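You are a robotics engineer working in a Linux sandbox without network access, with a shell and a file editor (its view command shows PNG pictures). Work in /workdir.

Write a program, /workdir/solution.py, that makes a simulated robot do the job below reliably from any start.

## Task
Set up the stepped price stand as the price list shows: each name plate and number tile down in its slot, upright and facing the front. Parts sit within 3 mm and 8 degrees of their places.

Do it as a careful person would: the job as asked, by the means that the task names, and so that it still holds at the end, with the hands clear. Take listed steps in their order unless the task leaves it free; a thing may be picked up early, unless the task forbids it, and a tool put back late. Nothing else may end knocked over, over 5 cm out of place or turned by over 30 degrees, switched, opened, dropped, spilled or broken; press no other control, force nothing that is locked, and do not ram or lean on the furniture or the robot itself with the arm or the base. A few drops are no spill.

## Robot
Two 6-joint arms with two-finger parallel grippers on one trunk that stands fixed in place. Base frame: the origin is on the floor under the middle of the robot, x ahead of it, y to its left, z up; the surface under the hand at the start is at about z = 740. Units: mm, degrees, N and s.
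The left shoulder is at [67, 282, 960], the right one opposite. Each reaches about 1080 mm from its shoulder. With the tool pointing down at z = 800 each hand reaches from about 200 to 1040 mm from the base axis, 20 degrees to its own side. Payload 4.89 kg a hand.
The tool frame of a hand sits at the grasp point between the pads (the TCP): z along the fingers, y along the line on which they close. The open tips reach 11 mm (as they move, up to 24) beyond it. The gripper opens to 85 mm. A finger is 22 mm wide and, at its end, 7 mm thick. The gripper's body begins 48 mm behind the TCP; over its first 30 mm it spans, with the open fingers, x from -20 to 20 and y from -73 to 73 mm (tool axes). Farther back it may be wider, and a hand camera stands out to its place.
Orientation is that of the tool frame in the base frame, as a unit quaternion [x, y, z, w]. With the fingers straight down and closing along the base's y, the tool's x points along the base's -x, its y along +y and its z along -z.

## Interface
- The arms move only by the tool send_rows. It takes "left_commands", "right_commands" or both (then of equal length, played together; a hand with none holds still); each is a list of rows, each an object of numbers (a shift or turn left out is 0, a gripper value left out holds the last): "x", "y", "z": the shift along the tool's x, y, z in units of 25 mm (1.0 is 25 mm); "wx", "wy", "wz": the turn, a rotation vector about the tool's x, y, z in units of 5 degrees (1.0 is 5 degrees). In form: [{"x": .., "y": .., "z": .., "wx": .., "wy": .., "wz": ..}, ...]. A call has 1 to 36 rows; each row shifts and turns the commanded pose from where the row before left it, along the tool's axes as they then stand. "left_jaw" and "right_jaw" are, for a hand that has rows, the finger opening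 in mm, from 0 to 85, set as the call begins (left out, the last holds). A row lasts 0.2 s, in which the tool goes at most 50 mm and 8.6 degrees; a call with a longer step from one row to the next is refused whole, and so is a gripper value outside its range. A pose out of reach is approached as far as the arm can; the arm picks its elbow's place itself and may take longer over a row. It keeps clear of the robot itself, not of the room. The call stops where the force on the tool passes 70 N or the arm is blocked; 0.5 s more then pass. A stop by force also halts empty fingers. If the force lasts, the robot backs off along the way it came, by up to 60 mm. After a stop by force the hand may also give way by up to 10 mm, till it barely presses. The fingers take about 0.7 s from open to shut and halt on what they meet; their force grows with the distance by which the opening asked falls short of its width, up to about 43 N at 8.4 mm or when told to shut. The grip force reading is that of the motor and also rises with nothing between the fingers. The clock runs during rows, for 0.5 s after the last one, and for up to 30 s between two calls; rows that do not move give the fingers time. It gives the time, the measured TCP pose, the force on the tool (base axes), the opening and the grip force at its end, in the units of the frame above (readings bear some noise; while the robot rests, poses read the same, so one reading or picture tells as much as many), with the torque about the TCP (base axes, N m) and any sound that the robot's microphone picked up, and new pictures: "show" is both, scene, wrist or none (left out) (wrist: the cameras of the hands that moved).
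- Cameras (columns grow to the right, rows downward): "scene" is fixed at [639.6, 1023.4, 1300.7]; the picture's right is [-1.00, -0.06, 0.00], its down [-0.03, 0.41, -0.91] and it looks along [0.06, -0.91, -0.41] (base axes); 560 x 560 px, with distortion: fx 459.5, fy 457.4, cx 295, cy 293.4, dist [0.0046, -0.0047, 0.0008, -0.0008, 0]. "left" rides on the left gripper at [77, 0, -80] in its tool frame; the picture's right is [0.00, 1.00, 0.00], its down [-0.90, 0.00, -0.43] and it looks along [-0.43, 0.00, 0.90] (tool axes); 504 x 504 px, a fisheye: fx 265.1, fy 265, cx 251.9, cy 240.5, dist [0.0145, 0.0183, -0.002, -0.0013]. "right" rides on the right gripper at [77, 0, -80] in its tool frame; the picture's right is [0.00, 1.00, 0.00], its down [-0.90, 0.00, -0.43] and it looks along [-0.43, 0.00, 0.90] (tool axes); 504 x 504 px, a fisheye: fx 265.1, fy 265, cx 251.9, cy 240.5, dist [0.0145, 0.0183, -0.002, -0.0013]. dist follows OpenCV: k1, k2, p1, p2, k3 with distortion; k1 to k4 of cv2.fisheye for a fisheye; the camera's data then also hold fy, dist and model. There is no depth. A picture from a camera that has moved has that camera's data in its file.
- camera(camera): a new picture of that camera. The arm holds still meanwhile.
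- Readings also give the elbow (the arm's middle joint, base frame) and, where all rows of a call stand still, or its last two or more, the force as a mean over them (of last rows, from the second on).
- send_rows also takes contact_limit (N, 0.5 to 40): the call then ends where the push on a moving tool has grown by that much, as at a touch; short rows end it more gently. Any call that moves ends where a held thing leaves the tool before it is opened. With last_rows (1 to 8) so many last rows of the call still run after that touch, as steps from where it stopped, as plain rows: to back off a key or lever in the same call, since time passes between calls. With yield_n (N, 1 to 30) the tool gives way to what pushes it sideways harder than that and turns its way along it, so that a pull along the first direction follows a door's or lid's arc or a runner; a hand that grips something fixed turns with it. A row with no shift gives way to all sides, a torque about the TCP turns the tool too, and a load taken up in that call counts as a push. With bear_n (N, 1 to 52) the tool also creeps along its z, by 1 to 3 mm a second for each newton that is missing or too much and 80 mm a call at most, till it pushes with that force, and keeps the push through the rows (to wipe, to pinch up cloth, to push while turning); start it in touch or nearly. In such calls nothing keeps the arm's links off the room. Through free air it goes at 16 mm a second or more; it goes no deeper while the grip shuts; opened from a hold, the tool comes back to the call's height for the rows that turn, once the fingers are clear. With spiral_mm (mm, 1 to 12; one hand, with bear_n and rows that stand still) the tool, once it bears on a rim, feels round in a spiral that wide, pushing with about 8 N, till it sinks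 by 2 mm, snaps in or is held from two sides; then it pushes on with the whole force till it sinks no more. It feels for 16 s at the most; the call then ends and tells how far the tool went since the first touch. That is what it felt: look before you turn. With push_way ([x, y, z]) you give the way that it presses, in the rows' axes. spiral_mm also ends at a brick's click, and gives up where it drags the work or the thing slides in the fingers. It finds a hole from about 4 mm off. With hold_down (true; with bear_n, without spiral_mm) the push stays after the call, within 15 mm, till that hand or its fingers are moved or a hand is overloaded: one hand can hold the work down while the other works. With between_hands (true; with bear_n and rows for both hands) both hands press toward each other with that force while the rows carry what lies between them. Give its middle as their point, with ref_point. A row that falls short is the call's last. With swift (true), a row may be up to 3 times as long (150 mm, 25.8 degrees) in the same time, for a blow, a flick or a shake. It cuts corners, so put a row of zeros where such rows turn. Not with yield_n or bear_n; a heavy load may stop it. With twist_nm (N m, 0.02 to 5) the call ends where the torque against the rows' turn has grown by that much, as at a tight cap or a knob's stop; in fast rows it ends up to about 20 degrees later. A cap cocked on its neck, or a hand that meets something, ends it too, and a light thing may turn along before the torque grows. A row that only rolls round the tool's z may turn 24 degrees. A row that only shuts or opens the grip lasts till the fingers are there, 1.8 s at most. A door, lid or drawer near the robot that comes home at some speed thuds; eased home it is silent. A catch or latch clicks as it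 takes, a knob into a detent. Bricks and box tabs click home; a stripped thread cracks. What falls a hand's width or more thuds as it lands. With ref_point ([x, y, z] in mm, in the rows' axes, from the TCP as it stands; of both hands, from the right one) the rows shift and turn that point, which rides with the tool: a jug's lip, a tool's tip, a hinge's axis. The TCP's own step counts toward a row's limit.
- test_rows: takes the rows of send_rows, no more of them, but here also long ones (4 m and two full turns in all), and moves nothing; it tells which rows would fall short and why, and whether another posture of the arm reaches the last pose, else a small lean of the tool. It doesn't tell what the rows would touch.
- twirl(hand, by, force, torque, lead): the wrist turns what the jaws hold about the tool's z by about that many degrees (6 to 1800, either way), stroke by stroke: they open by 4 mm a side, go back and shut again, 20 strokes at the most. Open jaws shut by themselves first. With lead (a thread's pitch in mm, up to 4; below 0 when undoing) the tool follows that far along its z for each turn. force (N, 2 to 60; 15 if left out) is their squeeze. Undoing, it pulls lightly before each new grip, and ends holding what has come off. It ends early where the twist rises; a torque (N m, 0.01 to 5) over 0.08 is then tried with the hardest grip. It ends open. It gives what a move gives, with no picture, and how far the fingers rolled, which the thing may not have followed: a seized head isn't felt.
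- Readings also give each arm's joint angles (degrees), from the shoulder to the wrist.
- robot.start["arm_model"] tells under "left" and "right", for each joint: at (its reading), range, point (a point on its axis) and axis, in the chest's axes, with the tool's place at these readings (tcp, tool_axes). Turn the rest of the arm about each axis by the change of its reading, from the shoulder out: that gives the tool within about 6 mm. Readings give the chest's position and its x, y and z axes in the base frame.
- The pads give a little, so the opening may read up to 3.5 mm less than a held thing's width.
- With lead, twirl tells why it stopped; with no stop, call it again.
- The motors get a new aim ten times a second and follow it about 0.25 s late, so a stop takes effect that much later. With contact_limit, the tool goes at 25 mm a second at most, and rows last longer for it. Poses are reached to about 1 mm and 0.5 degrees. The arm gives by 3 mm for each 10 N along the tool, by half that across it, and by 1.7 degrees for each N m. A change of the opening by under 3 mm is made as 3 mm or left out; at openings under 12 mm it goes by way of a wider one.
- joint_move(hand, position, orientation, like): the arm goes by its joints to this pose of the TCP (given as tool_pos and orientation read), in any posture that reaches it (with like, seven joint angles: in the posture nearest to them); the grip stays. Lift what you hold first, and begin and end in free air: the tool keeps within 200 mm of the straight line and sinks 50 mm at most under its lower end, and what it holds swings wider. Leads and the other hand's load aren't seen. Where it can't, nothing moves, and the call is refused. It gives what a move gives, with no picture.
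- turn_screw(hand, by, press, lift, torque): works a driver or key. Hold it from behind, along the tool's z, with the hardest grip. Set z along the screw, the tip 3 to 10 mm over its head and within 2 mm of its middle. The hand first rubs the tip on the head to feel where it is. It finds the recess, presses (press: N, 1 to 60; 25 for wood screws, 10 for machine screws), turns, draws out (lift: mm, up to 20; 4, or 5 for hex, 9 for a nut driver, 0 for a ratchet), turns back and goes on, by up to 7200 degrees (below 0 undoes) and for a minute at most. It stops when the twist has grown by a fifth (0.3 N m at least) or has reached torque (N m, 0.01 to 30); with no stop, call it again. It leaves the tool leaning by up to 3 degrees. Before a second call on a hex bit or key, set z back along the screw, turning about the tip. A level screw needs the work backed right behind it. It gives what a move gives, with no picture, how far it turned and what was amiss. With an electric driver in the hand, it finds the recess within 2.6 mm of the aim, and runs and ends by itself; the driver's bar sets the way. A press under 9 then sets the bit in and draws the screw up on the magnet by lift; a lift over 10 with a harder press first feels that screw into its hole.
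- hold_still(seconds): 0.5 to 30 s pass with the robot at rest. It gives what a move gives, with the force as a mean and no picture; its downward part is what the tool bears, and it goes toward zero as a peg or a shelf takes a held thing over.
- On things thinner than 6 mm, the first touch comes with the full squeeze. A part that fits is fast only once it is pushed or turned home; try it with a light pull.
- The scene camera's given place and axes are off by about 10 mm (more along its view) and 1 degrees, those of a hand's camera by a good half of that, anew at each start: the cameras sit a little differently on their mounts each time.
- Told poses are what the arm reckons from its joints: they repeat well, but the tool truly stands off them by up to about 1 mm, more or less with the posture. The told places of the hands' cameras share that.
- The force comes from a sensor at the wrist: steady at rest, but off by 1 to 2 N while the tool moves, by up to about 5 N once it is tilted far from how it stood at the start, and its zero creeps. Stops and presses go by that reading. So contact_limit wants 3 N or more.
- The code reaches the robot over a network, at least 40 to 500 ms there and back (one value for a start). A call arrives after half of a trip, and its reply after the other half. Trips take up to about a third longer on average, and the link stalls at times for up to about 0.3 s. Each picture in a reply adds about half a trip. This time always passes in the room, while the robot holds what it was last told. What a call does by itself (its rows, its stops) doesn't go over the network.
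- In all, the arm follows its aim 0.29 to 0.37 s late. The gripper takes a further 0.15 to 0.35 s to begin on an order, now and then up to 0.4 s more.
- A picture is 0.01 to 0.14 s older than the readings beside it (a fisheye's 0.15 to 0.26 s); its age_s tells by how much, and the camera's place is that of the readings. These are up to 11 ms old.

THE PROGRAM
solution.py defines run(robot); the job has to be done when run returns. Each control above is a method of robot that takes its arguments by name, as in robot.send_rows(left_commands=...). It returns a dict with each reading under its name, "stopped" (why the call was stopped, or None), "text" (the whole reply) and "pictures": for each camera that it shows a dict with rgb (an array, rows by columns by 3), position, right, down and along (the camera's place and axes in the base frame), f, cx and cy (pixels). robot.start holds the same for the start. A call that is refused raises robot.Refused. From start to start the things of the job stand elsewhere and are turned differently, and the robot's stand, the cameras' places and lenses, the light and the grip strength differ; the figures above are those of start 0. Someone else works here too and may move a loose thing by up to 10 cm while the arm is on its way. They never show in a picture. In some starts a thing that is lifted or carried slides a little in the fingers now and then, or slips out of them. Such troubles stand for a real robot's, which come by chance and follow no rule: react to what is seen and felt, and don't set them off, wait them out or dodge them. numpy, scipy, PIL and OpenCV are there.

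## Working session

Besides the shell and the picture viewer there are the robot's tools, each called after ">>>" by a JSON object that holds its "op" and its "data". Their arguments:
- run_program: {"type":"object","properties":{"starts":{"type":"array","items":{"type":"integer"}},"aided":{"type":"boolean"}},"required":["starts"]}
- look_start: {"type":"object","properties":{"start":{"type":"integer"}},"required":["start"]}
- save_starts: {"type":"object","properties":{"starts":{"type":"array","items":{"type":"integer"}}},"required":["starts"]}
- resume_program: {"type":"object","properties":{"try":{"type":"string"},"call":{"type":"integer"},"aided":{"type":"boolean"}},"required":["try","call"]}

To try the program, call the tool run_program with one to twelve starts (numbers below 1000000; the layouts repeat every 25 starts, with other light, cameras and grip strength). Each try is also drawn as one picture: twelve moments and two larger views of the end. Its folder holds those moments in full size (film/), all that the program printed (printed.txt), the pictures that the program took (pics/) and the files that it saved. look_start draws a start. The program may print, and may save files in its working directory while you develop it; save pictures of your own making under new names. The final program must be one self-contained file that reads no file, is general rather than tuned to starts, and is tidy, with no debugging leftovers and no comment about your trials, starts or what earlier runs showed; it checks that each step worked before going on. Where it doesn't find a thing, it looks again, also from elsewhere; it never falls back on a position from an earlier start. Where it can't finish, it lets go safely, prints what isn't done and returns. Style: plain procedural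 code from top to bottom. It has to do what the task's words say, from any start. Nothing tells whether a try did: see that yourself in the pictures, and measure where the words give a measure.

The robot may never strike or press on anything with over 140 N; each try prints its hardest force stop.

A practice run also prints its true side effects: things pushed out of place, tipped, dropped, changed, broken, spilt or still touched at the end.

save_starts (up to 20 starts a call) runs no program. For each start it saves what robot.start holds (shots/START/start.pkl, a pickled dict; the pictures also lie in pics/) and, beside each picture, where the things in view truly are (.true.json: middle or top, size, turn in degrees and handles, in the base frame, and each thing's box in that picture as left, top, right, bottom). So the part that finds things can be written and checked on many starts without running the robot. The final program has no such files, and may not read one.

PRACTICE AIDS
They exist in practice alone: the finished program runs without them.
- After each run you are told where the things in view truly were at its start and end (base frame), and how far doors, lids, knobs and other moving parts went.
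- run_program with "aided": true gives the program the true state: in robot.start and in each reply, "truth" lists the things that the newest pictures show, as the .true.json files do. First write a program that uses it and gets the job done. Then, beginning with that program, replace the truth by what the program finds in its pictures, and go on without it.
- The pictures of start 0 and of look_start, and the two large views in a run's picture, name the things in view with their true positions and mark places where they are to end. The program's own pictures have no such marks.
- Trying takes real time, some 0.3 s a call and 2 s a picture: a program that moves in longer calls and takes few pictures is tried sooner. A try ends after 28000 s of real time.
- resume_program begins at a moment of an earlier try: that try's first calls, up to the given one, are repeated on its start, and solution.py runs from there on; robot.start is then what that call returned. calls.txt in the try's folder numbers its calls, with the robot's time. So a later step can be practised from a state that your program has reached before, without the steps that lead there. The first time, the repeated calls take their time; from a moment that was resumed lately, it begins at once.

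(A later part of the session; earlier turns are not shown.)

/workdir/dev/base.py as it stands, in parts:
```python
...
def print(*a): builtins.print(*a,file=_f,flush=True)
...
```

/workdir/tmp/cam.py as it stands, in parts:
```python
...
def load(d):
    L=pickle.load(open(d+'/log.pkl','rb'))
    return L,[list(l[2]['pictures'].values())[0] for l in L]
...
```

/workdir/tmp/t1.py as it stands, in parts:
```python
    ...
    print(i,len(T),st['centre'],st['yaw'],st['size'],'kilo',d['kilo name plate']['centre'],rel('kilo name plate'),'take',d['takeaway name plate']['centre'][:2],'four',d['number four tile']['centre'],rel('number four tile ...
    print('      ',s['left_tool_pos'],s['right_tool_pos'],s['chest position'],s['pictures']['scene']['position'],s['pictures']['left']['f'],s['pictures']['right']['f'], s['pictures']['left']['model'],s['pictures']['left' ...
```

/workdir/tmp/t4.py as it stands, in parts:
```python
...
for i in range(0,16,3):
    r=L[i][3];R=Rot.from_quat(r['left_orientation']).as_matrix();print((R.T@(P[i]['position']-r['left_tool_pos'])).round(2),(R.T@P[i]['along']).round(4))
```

View /workdir/tmp/a.png

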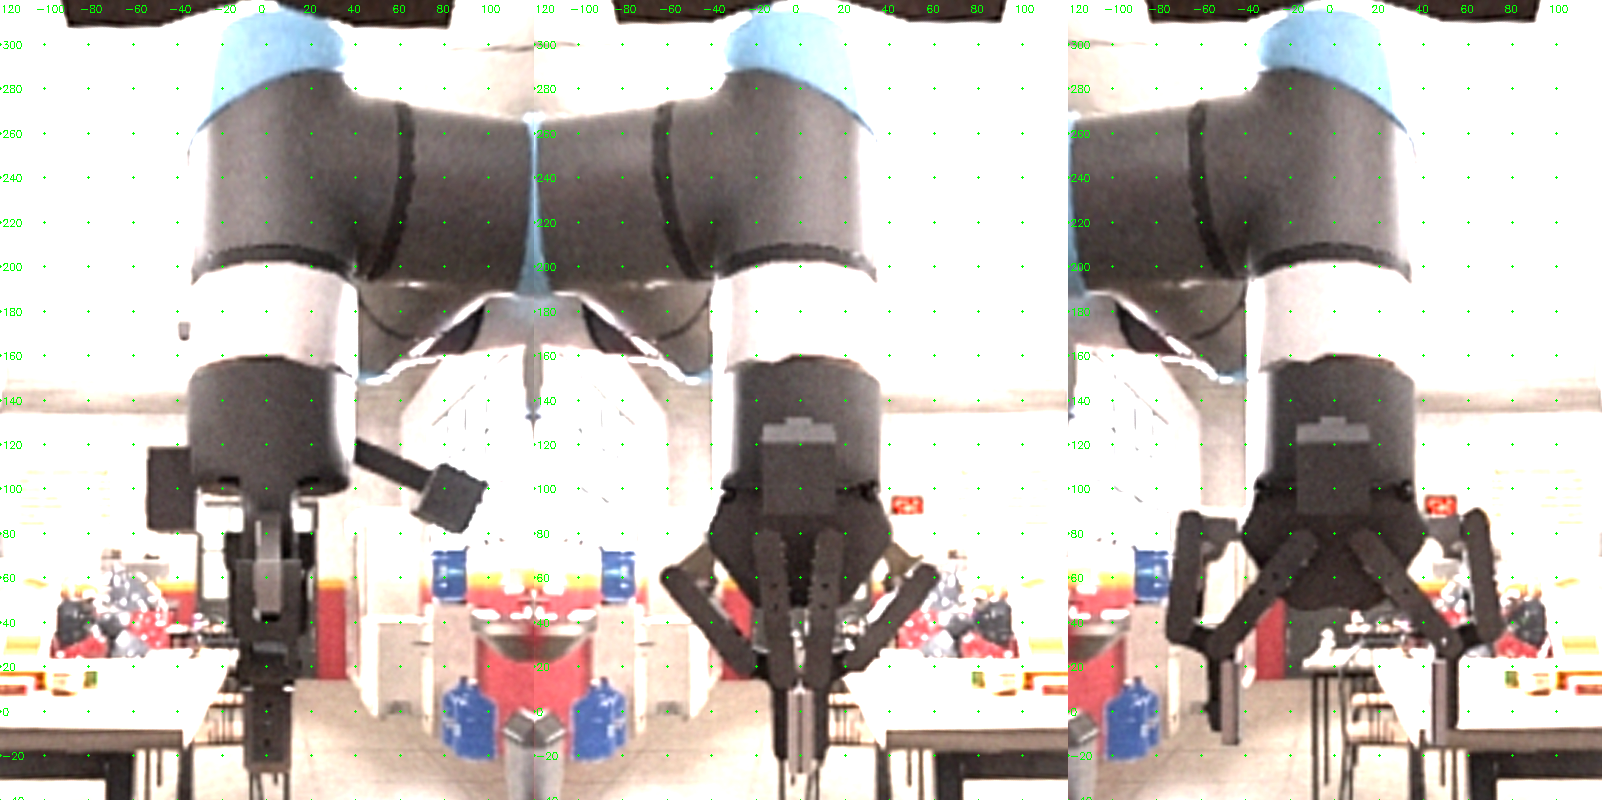

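View /workdir/tmp/b.png

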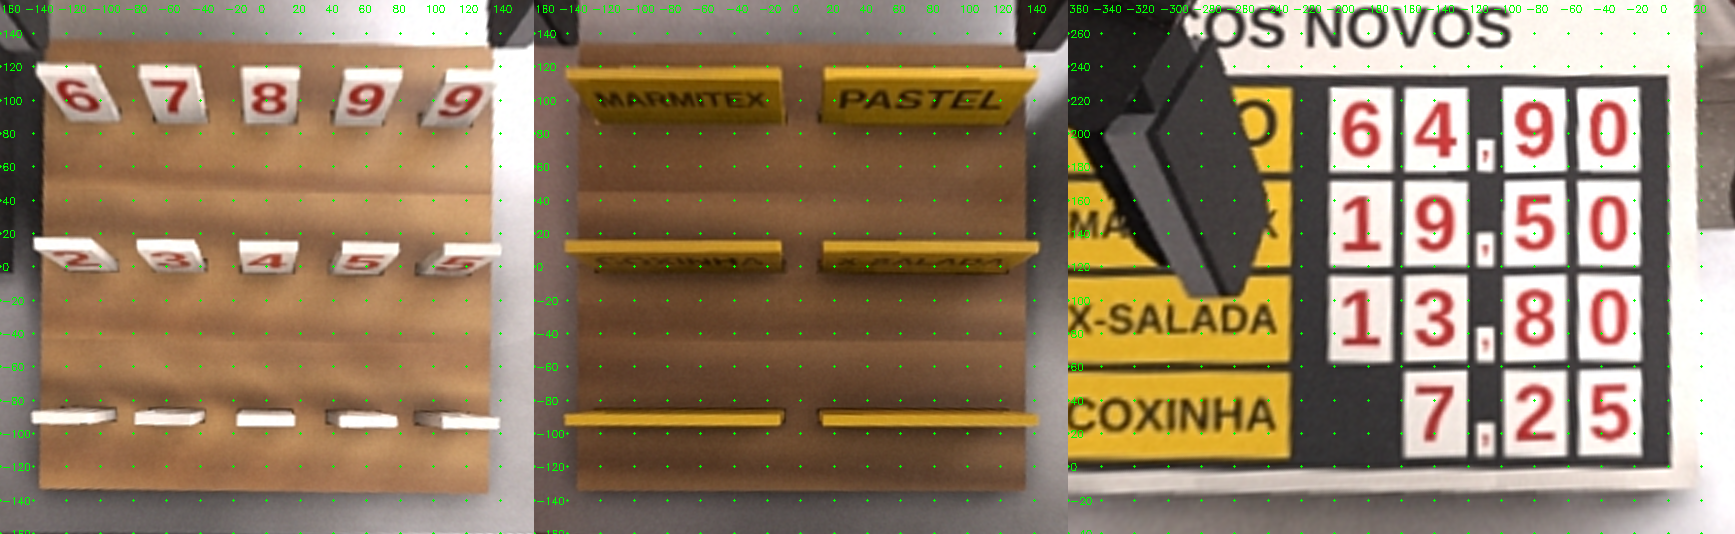

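```bash
mkdir -p /workdir/src; cd /workdir; cat > src/a_model.py <<'E'
"""Set up the stepped price stand as the price list shows.

The stand, the two racks, the list and the parts are modelled as boxes, whose
outlines are fitted to the pictures of the hand cameras. The print on each part
is matched with the cells of the list. Each part is then gripped, carried,
measured in the fingers and pushed into its slot. A part that gets lost is
looked for, stood up in a rack slot if need be, and set again.

Units are mm, degrees and N. A pose is a 4 x 4 matrix; a box is a pose whose
axes are scaled by its half sizes. A node is a dict with a "parent" (a node or
None) and a pose "local" in that parent. Seen from its front, a thing has x to
the right, y to the back and z up.
"""
import itertools

import cv2
import numpy as np
from numpy.linalg import inv, norm
from scipy.linalg import block_diag
from scipy.optimize import linear_sum_assignment
from scipy.sparse.csgraph import dijkstra
from scipy.spatial.transform import Rotation

TABLE = 740.0
UP = np.array([0.0, 0.0, 1.0])

# Half sizes of the parts, and the measures of what holds them.
TILE = (15.0, 3.0, 26.0)
PLATE = (56.0, 3.0, 26.0)
STAND_COLUMNS = ((-84.5, PLATE), (5.5, TILE), (41.5, TILE), (89.5, TILE), (125.5, TILE))
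STAND_ROWS = 4
RACK_ROWS = (-90.0, 0.0, 90.0)
RACK_HALF = 135.0
RACK_TOP = 18.0

# Arm: upper arm, forearm, sideways offset and length of the wrist, wrist to TCP.
UPPER_ARM, FOREARM, WRIST_OFFSET, WRIST_LINK, HAND = 425.0, 392.0, 134.0, 100.0, 242.0
CAMERA_PLACE, CAMERA_TILT = (76.8, 0.0, -79.5), 25.53

# Colours, and for each the mix of R, G and B in which it outshines its surroundings.
BLACK, WHITE, YELLOW, WOOD, UNKNOWN = range(5)
CHANNELS = np.array([[-0.33, -0.34, -0.33], [0.0, 0.3, 0.7], [0.0, 0.7, -1.0], [0.8, 0.0, -0.8]], np.float32)


# ---------------------------------------------------------------- geometry

def frame(position=(0, 0, 0), turn=(0, 0, 0)):
    """Pose(s) from position(s) and rotation vector(s)."""
    position, turn = np.broadcast_arrays(np.asarray(position, float), np.asarray(turn, float))
    pose = np.zeros(position.shape[:-1] + (4, 4))
    axes = Rotation.from_rotvec(np.radians(turn).reshape(-1, 3)).as_matrix()
    pose[..., :3, :3] = axes.reshape(position.shape + (3,))
    pose[..., :3, 3] = position
    pose[..., 3, 3] = 1.0
    return pose


def turned(axis, angle):
    """Pose(s) turned about the x (0), y (1) or z (2) axis."""
    return frame(turn=np.multiply.outer(angle, np.eye(3)[axis]))


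def twist(pose):
    """The shift and the rotation vector of a pose, as six numbers."""
    return np.r_[pose[:3, 3], Rotation.from_matrix(pose[:3, :3]).as_rotvec(degrees=True)]


def blend(start, end, share):
    """Pose(s) part of the way from start to end."""
    change = np.multiply.outer(share, twist(inv(start) @ end))
    return start @ frame(change[..., :3], change[..., 3:])


def raised(pose, height):
    return frame((0, 0, height)) @ pose


def yaw_of(pose):
    return np.degrees(np.arctan2(pose[1, 0], pose[0, 0]))


def on_table(pose):
    """The same place and heading, level and at the table's height."""
    return frame((pose[0, 3], pose[1, 3], TABLE), (0, 0, yaw_of(pose)))


def pointing_down(position, yaw, tilt=0.0):
    """Tool pose with the camera on the side of yaw and the fingers swung away from it by tilt."""
    return frame(position) @ turned(2, yaw) @ turned(1, tilt) @ turned(0, 180.0)


def apply(pose, points):
    return points @ np.swapaxes(pose[..., :3, :3], -1, -2) + pose[..., None, :3, 3]


def unit(vectors):
    return vectors / np.maximum(norm(vectors, axis=-1, keepdims=True), 1e-9)


def dot(first, second):
    return np.sum(first * second, axis=-1)


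def pose_of(node):
    return node["local"] if node["parent"] is None else pose_of(node["parent"]) @ node["local"]


def box(centre, half, turn=(0, 0, 0)):
    return frame(centre, turn) @ np.diag([*half, 1.0])


def grown(boxes, margin):
    """Boxes with the margin (one, or one for each) added on all sides."""
    result = boxes.copy()
    result[..., :3, :3] *= 1 + np.reshape(margin, (-1, 1, 1)) / norm(boxes[..., :3, :3], axis=-2, keepdims=True)
    return result


def clearance(groups, obstacles, enough):
    """Gap between each group of boxes and the obstacles (below 0: overlap), capped at enough."""
    gaps = np.full(len(groups), float(enough))
    spans = np.abs(groups[..., :3, :3]).sum(-1) + enough
    for other in obstacles:
        offset = groups[..., :3, 3] - other[:3, 3]
        near = np.nonzero(np.all(np.abs(offset) < spans + np.abs(other[:3, :3]).sum(-1), axis=-1))
        if len(near[0]):
            own = groups[near][:, :3, :3]
            first = unit(np.swapaxes(own, 1, 2))
            second = np.broadcast_to(unit(other[:3, :3].T), first.shape)
            crossed = unit(np.cross(first[:, :, None], second[:, None]).reshape(-1, 9, 3) + 1e-6)
            axes = np.concatenate([first, second, crossed], axis=1)
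            apart = np.abs(dot(axes, offset[near][:, None]))
            apart -= np.abs(axes @ own).sum(-1) + np.abs(axes @ other[:3, :3]).sum(-1)
            np.minimum.at(gaps, near[0], apart.max(1))
    return gaps


def ray_hits(eye, rays, boxes):
    """Distance at which each ray (columns) enters each box (rows), inf where it misses."""
    to_box = inv(boxes)
    origin = (to_box[:, :3, :3] @ eye + to_box[:, :3, 3])[..., None].astype(np.float32)
    slope = 1 / (to_box[:, :3, :3] @ rays.T + 1e-12).astype(np.float32)
    middle, half = -origin * slope, np.abs(slope)
    enter, leave = (middle - half).max(1), (middle + half).min(1)
    return np.where((enter < leave) & (enter > 25), enter, np.inf)


# ---------------------------------------------------------------- the things

def edge_samples(pose, half, sides, colour, flat=False, slot=-1):
    """Points along edges of a box, or of a flat mark on a surface.

    A row holds: point, direction, the normals of the two faces that meet
    there, colour, flat, number of the slot whose rim it is.
    """
    rows = []
    axes = pose[:3, :3].T
    for along, first, first_sign, second, second_sign in sides:
        count = max(2, round(1.4 * half[along] ** 0.5))
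        for share in (np.arange(count) + 0.5) / count * 2 - 1:
            point = (pose[:3, 3] + axes[along] * share * (half[along] - 0.8)
                     + axes[first] * first_sign * half[first] + axes[second] * second_sign * half[second])
            rows.append([*point, *axes[along], *axes[first] * first_sign, *axes[second] * second_sign,
                         colour, flat, slot])
    return np.array(rows)


def mark_edges(pose, half, colour, slot=-1):
    sides = [(along, 2, 1, 1 - along, sign) for along in (0, 1) for sign in (-1, 1)]
    return edge_samples(pose, (*half, 0.0), sides, colour, True, slot)


def make_body(name, solids, marks=()):
    """A node with boxes, given as (box, colour), and the edges by which it is recognised."""
    boxes = np.array([solid for solid, _ in solids])
    sides = [(along, (along + 1) % 3, one, (along + 2) % 3, two)
             for along in range(3) for one in (-1, 1) for two in (-1, 1)]
    edges = list(marks)
    for solid, colour in solids:
        if colour != UNKNOWN:
            half = norm(solid[:3, :3], axis=0)
            samples = edge_samples(solid / [*half, 1], half, sides, colour)
            touched = np.all(np.abs(apply(inv(boxes), samples[:, :3])) < 1.001, axis=-1).sum(0)
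            edges.append(samples[touched == 1])
    return {"name": name, "parent": None, "local": None, "boxes": boxes, "slots": [],
            "colours": np.array([colour for _, colour in solids]), "edges": np.vstack(edges)}


def make_holder(name, solids, mouths, depth, play):
    """A body with slots; mouths holds (middle of the opening, size of the part)."""
    rims = [mark_edges(frame(np.subtract(mouth, UP)), (size[0] + play, 3.6), BLACK, number)
            for number, (mouth, size) in enumerate(mouths)]
    holder = make_body(name, solids, rims)
    for mouth, size in mouths:
        holder["slots"].append({"parent": holder, "local": frame(mouth + UP * (size[2] - depth)),
                                "size": size, "depth": depth, "part": None})
    return holder


def make_stand():
    solids, mouths = [], []
    for row in range(STAND_ROWS):
        top, line = 28.0 + 32 * row, -77.2 + 45 * row
        solids.append((box((0, -67.5 + 45 * row, top / 2), (152, 22.5, top / 2)), BLACK))
        solids.append((box((65.5, line, top + 7), (4.6, 2.3, 7)), WHITE))
        mouths += [((x, line, top), size) for x, size in STAND_COLUMNS]
    return make_holder("stand", solids, mouths, 16.0, 0.7)


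def make_rack(kind, size, colour, columns, pitch):
    """A wooden rack with a part in each slot."""
    board = box((0, 0, RACK_TOP / 2), (RACK_HALF, RACK_HALF, RACK_TOP / 2))
    mouths = [((pitch * (column - (columns - 1) / 2), y, RACK_TOP), size)
              for y in RACK_ROWS for column in range(columns)]
    rack = make_holder(kind + " rack", [(board, WOOD)], mouths, 12.0, 2.0)
    for slot in rack["slots"]:
        part = make_body(kind, [(box((0, 0, 0), size), colour)])
        part.update(size=size, slot=None, ink=None)
        attach(part, rack, slot["local"], slot)
    return rack


def make_price_list():
    """A leaning board with one cell for each slot of the stand, in the same order."""
    sheet = frame((0, 0, 5), (62, 0, 0))
    cells = [(sheet @ frame((1.235 * x, 45 + 57 * row, 0)), (1.235 * size[0], 25.0))
             for row in range(STAND_ROWS) for x, size in STAND_COLUMNS]
    marks = [mark_edges(pose, half, YELLOW if half[0] > 30 else WHITE) for pose, half in cells]
    marks.append(mark_edges(sheet @ frame((0, 130.5, 0)), (192, 117), BLACK))
    solids = [(sheet @ box((0, 152, -6), (208, 152, 6)), UNKNOWN), (box((0, 170, 75), (208, 80, 75)), UNKNOWN)]
    return dict(make_body("price list", solids, marks), cells=cells)


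def attach(part, parent, local, slot=None):
    """Note where a part now is: in a slot, in a hand, loose (no parent) or lost (no pose)."""
    if part["slot"] is not None:
        part["slot"]["part"] = None
    part.update(parent=parent, local=local, slot=slot)
    if slot is not None:
        slot["part"] = part


def parts_in(holder):
    return [slot["part"] for slot in holder["slots"] if slot["part"] is not None]


def is_located(node):
    return node["local"] is not None and (node["parent"] is None or is_located(node["parent"]))


def known_boxes(world, without=None):
    """Boxes and colours of the table and of all that has been located."""
    bodies = [body for body in world["fixtures"] + world["parts"] if body is not without and is_located(body)]
    boxes = [box((0, 0, TABLE - 50), (3000, 3000, 50))[None]] + [pose_of(body) @ body["boxes"] for body in bodies]
    return np.concatenate(boxes), np.concatenate([[-1]] + [body["colours"] for body in bodies])


def open_edges(body):
    """A body's edge samples without the rims of its filled slots."""
    filled = [number for number, slot in enumerate(body["slots"]) if slot["part"] is not None]
    return body["edges"][~np.isin(body["edges"][:, 14], filled)]


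def moved_edges(pose, edges):
    vectors = edges[:, :12].reshape(-1, 4, 3) @ pose[:3, :3].T
    vectors[:, 0] += pose[:3, 3]
    return np.hstack([vectors.reshape(-1, 12), edges[:, 12:]])


def outward(edges):
    return unit(edges[:, 9:12] + edges[:, 6:9] * (1 - edges[:, 13:14]))


def on_outline(edges, eyes):
    """Which samples lie on the outline, or on a mark that faces the eye(s)."""
    first = eyes @ edges[:, 6:9].T - dot(edges[:, :3], edges[:, 6:9])
    second = eyes @ edges[:, 9:12].T - dot(edges[:, :3], edges[:, 9:12])
    third = eyes @ edges[:, 3:6].T - dot(edges[:, :3], edges[:, 3:6])
    return np.where(edges[:, 13] > 0, first > 0.55 * np.hypot(second, third), first * second < 0)


# ---------------------------------------------------------------- the robot's shape

def camera_mount():
    return frame(CAMERA_PLACE) @ turned(1, -CAMERA_TILT) @ turned(2, 90.0)


def make_arm(start, name, side):
    """An arm is also the node of its tool."""
    base = np.add(start["chest position"], start["arm_model"][name]["point"][0])
    return {"name": name, "side": side, "base": base, "parent": None, "local": None, "aim": None, "jaw": 85.0,
            "mount": {"local": camera_mount()}, "calibrated": False, "parked": False, "part": None}


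def tip_reach(jaw):
    """How far the finger tips stand beyond the TCP."""
    return np.sqrt(57.5 ** 2 - (jaw / 2 - 5.7) ** 2) - 33.1


def hand_boxes(jaw, safety=0.0):
    """The gripper and its camera in the tool frame; safety adds room, the more the farther from the tips."""
    def bar(start, end, width, thickness):
        span = np.subtract(end, start)
        return box((0, *np.add(start, end) / 2), (width, norm(span) / 2 + thickness, thickness),
                   (np.degrees(np.arctan2(span[1], span[0])), 0, 0))

    tip, pad = tip_reach(jaw), jaw / 2
    crank = np.radians(39 - 46 * jaw / 85)
    pieces = [(box((0, 0, -74), (20, 40, 27)), 4), (box((0, 0, -205), (39, 39, 107)), 6),
              (box((-45, 0, -100), (11, 16, 20)), 5), (box((57, 0, -112), (20, 7, 6), (0, -CAMERA_TILT, 0)), 5),
              (box((83, 0, -96), (13, 13, 13), (0, -CAMERA_TILT, 0)), 5)]
    for side in (-1, 1):
        knuckle, pin = (side * (pad + 7.5), tip - 44.5), (side * (pad + 25.5), tip - 51)
        pieces += [(box((0, side * (pad + 3.6), tip - 18.7), (11, 3.6, 18.7)), 0.5),
                   (box((0, side * (pad + 9.5), tip - 23), (8, 3, 17)), 1),
                   (bar(knuckle, (side * 13.2, -77.5), 19.5, 6), 1.5), (bar(knuckle, pin, 14, 6), 1.5),
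                   (bar(pin, (side * (30.6 + 31.7 * np.cos(crank)), -83.5 + 31.7 * np.sin(crank)), 16, 6), 2)]
    return grown(np.array([piece for piece, _ in pieces]), [safety * margin for _, margin in pieces])


def solve_arm(arm, tools):
    """For tool poses: the reach to spare, the wrist's angles and the boxes of the arm's links."""
    sideways, fingers = tools[:, :3, 0], tools[:, :3, 2]
    wrist = tools[:, :3, 3] - HAND * fingers - arm["base"]
    radius = np.maximum(norm(wrist[:, :2], axis=1), WRIST_OFFSET)
    heading = np.arctan2(wrist[:, 1], wrist[:, 0]) + arm["side"] * np.arcsin(WRIST_OFFSET / radius)
    ahead = np.column_stack([np.cos(heading), np.sin(heading), 0 * heading])
    across = np.cross(UP, ahead)
    link = unit(np.cross(fingers, across))
    far, high = dot(wrist - WRIST_LINK * link, ahead), wrist[:, 2] - WRIST_LINK * link[:, 2]
    span = np.hypot(far, high)
    heading, pitch, lean, roll = np.degrees([
        heading, np.arctan2(link[:, 2], dot(link, ahead)), np.arcsin(np.clip(dot(fingers, across), -1, 1)),
        np.arctan2(dot(np.cross(link, sideways), fingers), -dot(link, sideways))])
    easy = (far > 140) & (span > 230) & (pitch > -55) & (np.abs(lean) < 58) & (np.abs(roll) < 171)
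    spare = np.where(easy, UPPER_ARM + FOREARM - span, -1.0)

    bend = np.arccos(np.clip((UPPER_ARM ** 2 + span ** 2 - FOREARM ** 2) / (2 * UPPER_ARM * span), -1, 1))
    rise = np.arctan2(high, far) + bend
    fall = np.arctan2(high - UPPER_ARM * np.sin(rise), far - UPPER_ARM * np.cos(rise))
    shoulder = frame(arm["base"]) @ turned(2, heading) @ turned(1, -np.degrees(rise))
    elbow = shoulder @ frame((UPPER_ARM, 0, 0)) @ turned(1, np.degrees(rise - fall))
    hub = frame(wrist + arm["base"]) @ turned(2, heading) @ turned(1, -pitch)
    links = np.stack([shoulder @ box((212, -135 * arm["side"], 0), (275, 70, 62)),
                      elbow @ box((185, 0, 0), (245, 52, 48)), hub @ box((-80, 0, 0), (85, 40, 40)),
                      hub @ box((-WRIST_LINK, 110 * arm["side"], 0), (42, 80, 42))], axis=1)
    return spare, np.column_stack([heading, pitch, lean, roll]), links


def wrist_pose(positions, angles):
    """Tool poses from positions and the wrist's angles as solve_arm gives them."""
    heading, pitch, lean, roll = angles.T
    return frame(positions) @ turned(2, heading) @ turned(1, -pitch) @ turned(0, lean) @ pointing_down(
        (0, 0, 0), 180 + roll)


def arm_boxes(arm):
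    return np.concatenate([arm["local"] @ hand_boxes(arm["jaw"], 1.0), solve_arm(arm, arm["local"][None])[2][0]])


E
cat > src/b_vision.py <<'E'
# ---------------------------------------------------------------- pictures

def make_view(world, arm, picture):
    """A picture with all that goes with it; as a node it is the tool's pose at that time."""
    axes = Rotation.from_matrix(np.column_stack([picture["right"], picture["down"], picture["along"]]))
    camera = frame(picture["position"], axes.as_rotvec(degrees=True))
    return {"parent": None, "local": camera @ inv(camera_mount()), "arm": arm, "lens": picture,
            "rgb": np.asarray(picture["rgb"], np.float32),
            "robot": np.concatenate([arm_boxes(each) for each in world["arms"]])}


def camera_of(view):
    return view["local"] @ view["arm"]["mount"]["local"]


def bent(lens, angle):
    """The fisheye's image radius, in focal lengths, of a ray at this angle to its axis."""
    square = angle * angle
    k1, k2, k3, k4 = (float(k) for k in lens["dist"][:4])
    return angle * (1 + square * (k1 + square * (k2 + square * (k3 + square * k4))))


def to_pixels(lens, points):
    """Pixels of points given in the camera's axes."""
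    x, y, z = points[..., 0], points[..., 1], points[..., 2]
    radius = np.sqrt(x * x + y * y) + 1e-6
    scale = bent(lens, np.minimum(np.arctan2(radius, z), 1.5)) / radius
    return np.stack([lens["f"] * scale * x + lens["cx"], lens["fy"] * scale * y + lens["cy"]], axis=-1)


def project(view, points):
    return to_pixels(view["lens"], apply(inv(camera_of(view)), points))


def in_picture(view, pixels, border):
    lens = view["lens"]
    inside = np.all((pixels > border) & (pixels < np.array(view["rgb"].shape[1::-1]) - 1 - border), axis=-1)
    return inside & (norm(pixels - (lens["cx"], lens["cy"]), axis=-1) < 1.1 * lens["f"] - border)


def sample(image, pixels):
    return cv2.remap(image, pixels.astype(np.float32), None, cv2.INTER_LINEAR, borderMode=cv2.BORDER_REPLICATE)


def unhidden(world, view, points, without=None):
    """Which points the view shows, with nothing known in front of them."""
    eye = camera_of(view)[:3, 3]
    boxes = np.concatenate([known_boxes(world, without)[0], grown(view["robot"], 2.0)])
    free = ray_hits(eye, unit(points - eye), boxes).min(0) > norm(points - eye, axis=1) - 2
    return free & in_picture(view, project(view, points), 2)


# ---------------------------------------------------------------- fine fit of outlines

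def visible_edges(world, view, bodies):
    """The edge samples that the view should show clearly, and the number of each one's body."""
    eye = camera_of(view)[:3, 3]
    edges = [moved_edges(pose_of(body), open_edges(body)) for body in bodies]
    owners = np.repeat(np.arange(len(bodies)), [len(each) for each in edges])
    edges = np.vstack(edges)
    keep = on_outline(edges, eye) & in_picture(view, project(view, edges[:, :3]), 8)
    keep &= np.abs(dot(unit(edges[:, :3] - eye), edges[:, 3:6])) < 0.985
    edges, owners = edges[keep], owners[keep]

    boxes, colours = known_boxes(world)
    beside = edges[:, :3] + outward(edges) * 0.008 * norm(edges[:, :3] - eye, axis=1, keepdims=True) - eye
    hits = ray_hits(eye, unit(beside), boxes)
    keep = hits.min(0) > norm(beside, axis=1) - 4
    keep &= (edges[:, 13] > 0) | (colours[hits.argmin(0)] != edges[:, 12])
    keep &= np.isinf(ray_hits(eye, unit(beside), grown(view["robot"], 1.5)).min(0))
    return edges[keep], owners[keep]


def measure_edges(view, edges, reach):
    """Look across each sample for its edge, up to reach pixels away.

    Gives the offsets in pixels (nan: no edge) and their gradients by the point's position.
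    """
    points = edges[:, :3]
    pixels = project(view, points)
    slopes = np.stack([project(view, points + axis) - project(view, points - axis) for axis in np.eye(3) / 2], -1)
    along = unit(np.einsum("nij,nj->ni", slopes, edges[:, 3:6]))
    across = along[:, ::-1] * (1, -1)
    across *= np.sign(np.einsum("ni,nij,nj->n", across, slopes, outward(edges)))[:, None]
    steps = np.arange(-reach - 1.25, reach + 1.3, 0.5)
    line = pixels[:, None] + steps[:, None] * across[:, None]
    rgb = sum(sample(view["rgb"], line + shift * along[:, None]) for shift in (-1.2, 0, 1.2)) / 3
    profile = dot(rgb, CHANNELS[edges[:, 12].astype(int), None])
    drop = profile[:, :-3] - profile[:, 3:]
    before, middle, after, places = drop[:, :-2], drop[:, 1:-1], drop[:, 2:], steps[1:-4] + 0.75
    needed = 3.0 + 0.06 * rgb[:, 2:-3].mean(-1)
    peaks = (middle >= before) & (middle > after) & (middle > needed)
    merit = peaks * np.sqrt(np.abs(middle) / needed) / (1 + (places / reach) ** 2)
    best = np.arange(len(edges)), merit.argmax(1)
    shift = (after[best] - before[best]) / np.maximum(2 * middle[best] - before[best] - after[best], 1e-3) / 4
    return np.where(peaks[best], places[best[1]] + shift, np.nan), np.einsum("ni,nij->nj", across, slopes)


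def spread(*deviations):
    """Covariance of a node's shift and turn, in its own axes."""
    return np.diag(np.square(deviations, dtype=float))


def fit(world, views, bodies, unknowns, reaches):
    """Adjust the unknowns, given as (node, covariance), till the bodies' edges lie on those in the views.

    An unknown may be a body, a body's parent, a view or a camera's mount.
    """
    starts = [node["local"] for node, _ in unknowns]
    prior = block_diag(*[inv(covariance) for _, covariance in unknowns])
    total = np.zeros(len(prior))
    for reach in reaches:
        rows, misses = [np.zeros((0, len(prior)))], [np.zeros(0)]
        for view in views:
            edges, owners = visible_edges(world, view, bodies)
            if not len(edges):
                continue
            miss, gradient = measure_edges(view, edges, reach)
            blocks = []
            for node, _ in unknowns:
                if node is view or node is view["arm"]["mount"]:
                    pose, effect = view["local"] if node is view else camera_of(view), -1.0
                else:
                    carried = np.array([body is node or body["parent"] is node for body in bodies])
                    pose, effect = pose_of(node) if carried.any() else np.eye(4), carried[owners, None]
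                moment = np.radians(np.cross(edges[:, :3] - pose[:3, 3], gradient))
                blocks += [effect * gradient @ pose[:3, :3], effect * moment @ pose[:3, :3]]
            rows.append(np.hstack(blocks)[~np.isnan(miss)])
            misses.append(miss[~np.isnan(miss)])
        rows, misses = np.vstack(rows), np.concatenate(misses)
        step = np.zeros(len(prior))
        for scale in reach * np.array([1, 0.5, 0.3, 0.25, 0.25]):
            weighted = rows.T / (1 + ((misses - rows @ step) / scale) ** 2) / (0.35 * reach) ** 2
            step = np.linalg.solve(weighted @ rows + prior, weighted @ misses - prior @ total)
        total += step
        for (node, _), start, change in zip(unknowns, starts, total.reshape(-1, 6)):
            node["local"] = start @ frame(change[:3], change[3:])


def agreement(world, views, bodies, tolerance=1.5, least=6):
    """Share of the expected edges that the views show, for the edges' worst direction; None if too few show."""
    found, directions = [np.zeros(0, bool)], [np.zeros(0, int)]
    for view in views:
        edges, _ = visible_edges(world, view, bodies)
        if len(edges):
            found.append(np.abs(measure_edges(view, edges, tolerance + 0.5)[0]) < tolerance)
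            directions.append(np.abs(edges[:, 3:6] @ pose_of(bodies[0])[:3, :3]).argmax(1))
    found, directions = np.concatenate(found), np.concatenate(directions)
    if len(found) < least:
        return None
    return min((found[directions == axis].sum() + 6 * found.mean()) / ((directions == axis).sum() + 6)
               for axis in range(3))


# ---------------------------------------------------------------- coarse search

def search_maps(world, view, without=None):
    """For a view: how much each pixel looks like each colour, and how far away the known things are."""
    red, green, blue = cv2.split(cv2.GaussianBlur(view["rgb"], (0, 0), 0.8) + 12)
    warm = np.log(green / blue)
    looks = np.stack([-np.log(np.maximum(red, blue)) / 0.45, np.log(np.maximum(blue, 1.3 * (red - green))) / 0.3,
                      np.maximum(warm, 0.55) / 0.35, np.minimum(warm, 0.55) / 0.2])

    lens, camera = view["lens"], camera_of(view)
    height, width = red.shape
    pixels = np.stack(np.meshgrid(np.arange(1, width, 3), np.arange(1, height, 3)), axis=-1)
    plane = (pixels - (lens["cx"], lens["cy"])) / (lens["f"], lens["fy"])
    angles = np.linspace(0, 1.5, 200)
    angle = np.interp(norm(plane, axis=-1, keepdims=True), bent(lens, angles), angles)
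    rays = np.concatenate([unit(plane) * np.sin(angle), np.cos(angle)], axis=-1).reshape(-1, 3) @ camera[:3, :3].T
    boxes, colours = known_boxes(world, without)
    hits = ray_hits(camera[:3, 3], rays, boxes)
    usable = np.isinf(ray_hits(camera[:3, 3], rays, grown(view["robot"], 2 if view["arm"]["calibrated"] else 7)))
    depth = np.where(usable.all(0) & in_picture(view, pixels, 2).ravel(), hits.min(0), 0)
    depth, colour = (cv2.resize(each.reshape(pixels.shape[:2]).astype(np.float32), (width, height),
                                interpolation=cv2.INTER_NEAREST) for each in (depth, colours[hits.argmin(0)]))
    taken = np.stack([cv2.dilate(np.uint8(colour == each), np.ones((3, 3))) > 0 for each in range(len(looks))])
    return {"lens": lens, "camera": camera, "looks": looks, "depth": depth, "taken": taken}


def map_index(maps, points):
    """Row and column in the maps of points given in the camera's axes."""
    pixels = np.rint(to_pixels(maps["lens"], points)).astype(np.int32)
    height, width = maps["depth"].shape
    return np.clip(pixels[..., 1], 0, height - 1), np.clip(pixels[..., 0], 0, width - 1)


def outline_scores(all_maps, edges, poses, gap):
    """For each pose, how well its outline parts the thing's colour from others, looking gap mm to either side."""
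    scores = np.zeros(len(poses))
    probes = np.concatenate([edges[:, :3] - gap * outward(edges), edges[:, :3] + gap * outward(edges)])
    for maps, first in itertools.product(all_maps, range(0, len(poses), 2000)):
        seen = inv(maps["camera"]) @ poses[first:first + 2000]
        pose, edge = np.nonzero(on_outline(edges, inv(seen)[:, :3, 3]))
        points = apply(seen.astype(np.float32), probes.astype(np.float32))
        inner, colour = points[pose, edge], edges[edge, 12].astype(int)
        inside, outside = map_index(maps, inner), map_index(maps, points[pose, edge + len(edges)])
        shown = (maps["depth"][inside] > norm(inner, axis=1) - 2 * gap - 4) & (maps["depth"][outside] > 0)
        contrast = np.tanh(maps["looks"][(colour, *inside)] - maps["looks"][(colour, *outside)])
        merit = np.where(maps["taken"][(colour, *inside)], -0.1, contrast - 0.15)
        scores[first:first + 2000] += np.bincount(pose, merit * shown, len(seen))
    return scores


def distinct(poses, scores, count, distance):
    """The best poses that differ from each other by that distance or by a good turn."""
    chosen = []
    scores = scores.copy()
    while len(chosen) < count and np.isfinite(scores.max()):
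        best = poses[scores.argmax()]
        chosen.append(best)
        near = norm(poses[:, :3, 3] - best[:3, 3], axis=1) < distance
        scores[near & (np.sum(poses[:, :3, :3] * best[:3, :3], axis=(1, 2)) > 2.85)] = -np.inf
    return np.array(chosen)


def climb(world, all_maps, edges, poses, freedom, gaps):
    """Improve each pose by random steps of freedom times the gap; gives the poses, best first."""
    for gap in gaps:
        steps = world["random"].normal(size=(len(poses), 40, 6)) * freedom * gap
        steps *= np.linspace(0, 1.3, 40)[:, None]
        tried = poses[:, None] @ frame(steps[..., :3], steps[..., 3:])
        scores = outline_scores(all_maps, edges, tried.reshape(-1, 4, 4), gap).reshape(len(poses), -1)
        poses = tried[np.arange(len(poses)), scores.argmax(1)]
    return distinct(poses, scores.max(1), len(poses), 3 * gaps[-1])


def guess_fixture(world, views, fixture, centre, radius):
    """Likely poses of the stand, a rack or the list within radius of centre, best first."""
    fixture["local"] = None
    all_maps = [search_maps(world, view) for view in views]
    edges = np.vstack([fixture["edges"]] + [moved_edges(part["local"], part["edges"][::3])
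                                            for part in parts_in(fixture)])
    edges = edges[edges[:, 14] < 0]
    bold = edges[edges[:, 12] == edges[0, 12]]
    offsets = np.arange(-radius, radius + 1, 30)
    places = np.array([(centre[0] + x, centre[1] + y, TABLE) for x in offsets for y in offsets])
    places = places[(places[:, 0] > 200) & (norm(places[:, :2] - centre[:2], axis=1) <= radius)]
    for other in world["fixtures"]:
        if is_located(other):
            places = places[norm(places - other["local"][:3, 3], axis=1) > 150]
    poses = (frame(places)[:, None] @ turned(2, np.arange(0, 360, 15))).reshape(-1, 4, 4)
    poses = distinct(poses, outline_scores(all_maps, bold[::3], poses, 20), 16, 70)
    poses = climb(world, all_maps, bold, poses, (0.7, 0.7, 0, 0, 0, 0.3), (16, 12, 10))
    return climb(world, all_maps, edges, poses, (0.7, 0.7, 0, 0, 0, 0.3), (8, 6, 5, 5))


E
cat > tmp/t5.py <<'E'
import sys,pickle,json,time
exec(open('src/a_model.py').read()+open('src/b_vision.py').read())
def mkworld(start):
    fx=[make_price_list(),make_rack('plate',PLATE,YELLOW,2,135),make_rack('tile',TILE,WHITE,5,53),make_stand()]
    w={'fixtures':fx,'parts':parts_in(fx[1])+parts_in(fx[2]),'random':np.random.default_rng(0),'arms':[make_arm(start,'left',1),make_arm(start,'right',-1)]}
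    setr(w,start);return w
def setr(w,r):
    for a in w['arms']:
        a['local']=frame(r[a['name']+'_tool_pos'],Rotation.from_quat(r[a['name']+'_orientation']).as_rotvec(degrees=True));a['jaw']=r[a['name']+'_gripper_width']
def draw(w,v,bodies,z=2,gain=1.3):
    im=cv2.resize(np.clip(v['rgb']*gain,0,255).astype('u1'),None,fx=z,fy=z,interpolation=cv2.INTER_CUBIC)
    e,_=visible_edges(w,v,bodies)
    if len(e):
        m,_=measure_edges(v,e,2)
        for p,k in zip(project(v,e[:,:3]),m): cv2.circle(im,tuple(np.rint((p+.5)*z-.5).astype(int)),1,(0,255,0) if abs(k)<1.5 else (255,0,255),-1)
    return im
def sheet(ims,n,f='tmp/a.png'):
    ims=list(ims)
    while len(ims)%n: ims.append(ims[0]*0)
    cv2.imwrite(f,np.vstack([np.hstack(ims[r:r+n]) for r in range(0,len(ims),n)])[:,:,::-1])
def truth(i):
    T=json.load(open(f'shots/{i%25}/pics/000_scene.true.json'))['things'];d={}
    for t in T: d.setdefault(t['name'],frame((*t['centre'][:2],740),(0,0,t['yaw'])))
    return [None,d['burger name plate']@frame((-67.5,0,0)),d['number four tile'],d['stepped price stand']]
if __name__=='__main__':
  for i in range(25):
    s=pickle.load(open(f'shots/{i}/start.pkl','rb'));w=mkworld(s)
    vs=[make_view(w,a,s['pictures'][a['name']]) for a in w['arms']]
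    T=truth(i);t0=time.time();o=[]
    for f,t in zip(w['fixtures'],T):
        g=guess_fixture(w,vs,f,np.array([500,100]),900);f['local']=g[0]
        if t is None: o.append(twist(inv(T[2])@g[0])[[0,1,5]].round().astype(int).tolist())
        else: o.append((twist(inv(t)@g[0])[[0,1,5]].round().astype(int).tolist(),int(np.argmin(norm(g[:,:3,3]-t[:3,3],axis=1)>40))))
    print(i,o,round(time.time()-t0))
E
python3 tmp/t5.py
```

```text
0 [[-36, 295, 4], ([635, -4, -179], 4), ([-639, 22, 90], 0), ([-1, 1, 1], 0)] 3
1 [[-448, 116, 5], ([6, -5, 1], 0), ([2, 4, 0], 0), ([5, -7, 2], 0)] 3
2 [[-48, 295, 6], ([669, 69, -178], 0), ([-661, -118, -7], 0), ([11, 6, -2], 0)] 3
3 [[-72, 238, -6], ([661, -105, 173], 0), ([-663, 39, -172], 0), ([8, 15, 175], 0)] 3
4 [[40, 171, -13], ([-4, -4, -1], 0), ([2, -10, -180], 0), ([-5, 4, -2], 0)] 3
5 [[11, 250, 15], ([647, 41, 177], 0), ([-633, -28, 164], 0), ([58, 68, 91], 0)] 3
6 [[0, 317, 36], ([657, 16, 178], 4), ([-662, -41, 2], 0), ([2, 3, 0], 0)] 3
7 [[43, 243, 4], ([639, -52, 173], 0), ([-635, -92, 3], 0), ([-3, -2, -1], 0)] 3
8 [[59, 210, 7], ([671, 2, 2], 4), ([-676, 13, 91], 0), ([1, -2, 0], 0)] 3
9 [[-3, 192, -4], ([677, 42, 2], 0), ([-676, -91, 178], 0), ([516, 294, 174], 2)] 3
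10 [[-35, 257, -12], ([662, -10, -5], 0), ([-653, -176, -177], 0), ([7, 8, -3], 0)] 3
11 [[-7, 230, -11], ([1, 15, 0], 0), ([3, -5, 180], 0), ([6, 7, 1], 0)] 3
12 [[16, 276, 3], ([672, -19, 176], 0), ([-671, -104, -130], 0), ([24, -7, 4], 0)] 3
13 [[43, 255, 6], ([664, 82, -174], 4), ([-671, -30, -9], 0), ([2, -3, 0], 0)] 3
14 [[-65, 257, 3], ([656, 43, -2], 0), ([-681, -160, -112], 0), ([0, -3, 2], 0)] 3
15 [[62, 264, 1], ([654, 11, -179], 0), ([-662, -99, -99], 0), ([5, 0, -2], 0)] 3
16 [[37, 216, 14], ([645, 24, 1], 0), ([-626, -7, -1], 0), ([7, -7, -1], 0)] 3
17 [[62, 298, 17], ([-6, -3, 180], 0), ([-9, -9, 179], 0), ([-3, 1, 0], 0)] 3
18 [[42, 188, -16], ([-9, -3, -1], 0), ([-1, 0, 0], 0), ([3, 2, -3], 0)] 3
19 [[32, 199, -12], ([3, 2, 0], 0), ([-1, 1, -180], 0), ([-1, -4, 0], 0)] 3
20 [[19, 214, -7], ([656, 7, -174], 0), ([-148, 336, 9], 0), ([74, 57, 84], 6)] 3
21 [[-94, 294, 1], ([-2, -4, 0], 0), ([3, -6, 179], 0), ([4, -6, 1], 0)] 3
22 [[-110, 228, 1], ([4, -1, 3], 0), ([3, 2, -180], 0), ([6, -3, 2], 0)] 3
23 [[-75, 272, 13], ([-1, -7, 0], 0), ([2, 1, -180], 0), ([6, -1, 0], 0)] 3
24 [[-484, 216, 131], ([648, 64, -173], 0), ([-33, 381, 166], 0), ([22, -3, 6], 0)] 3
```

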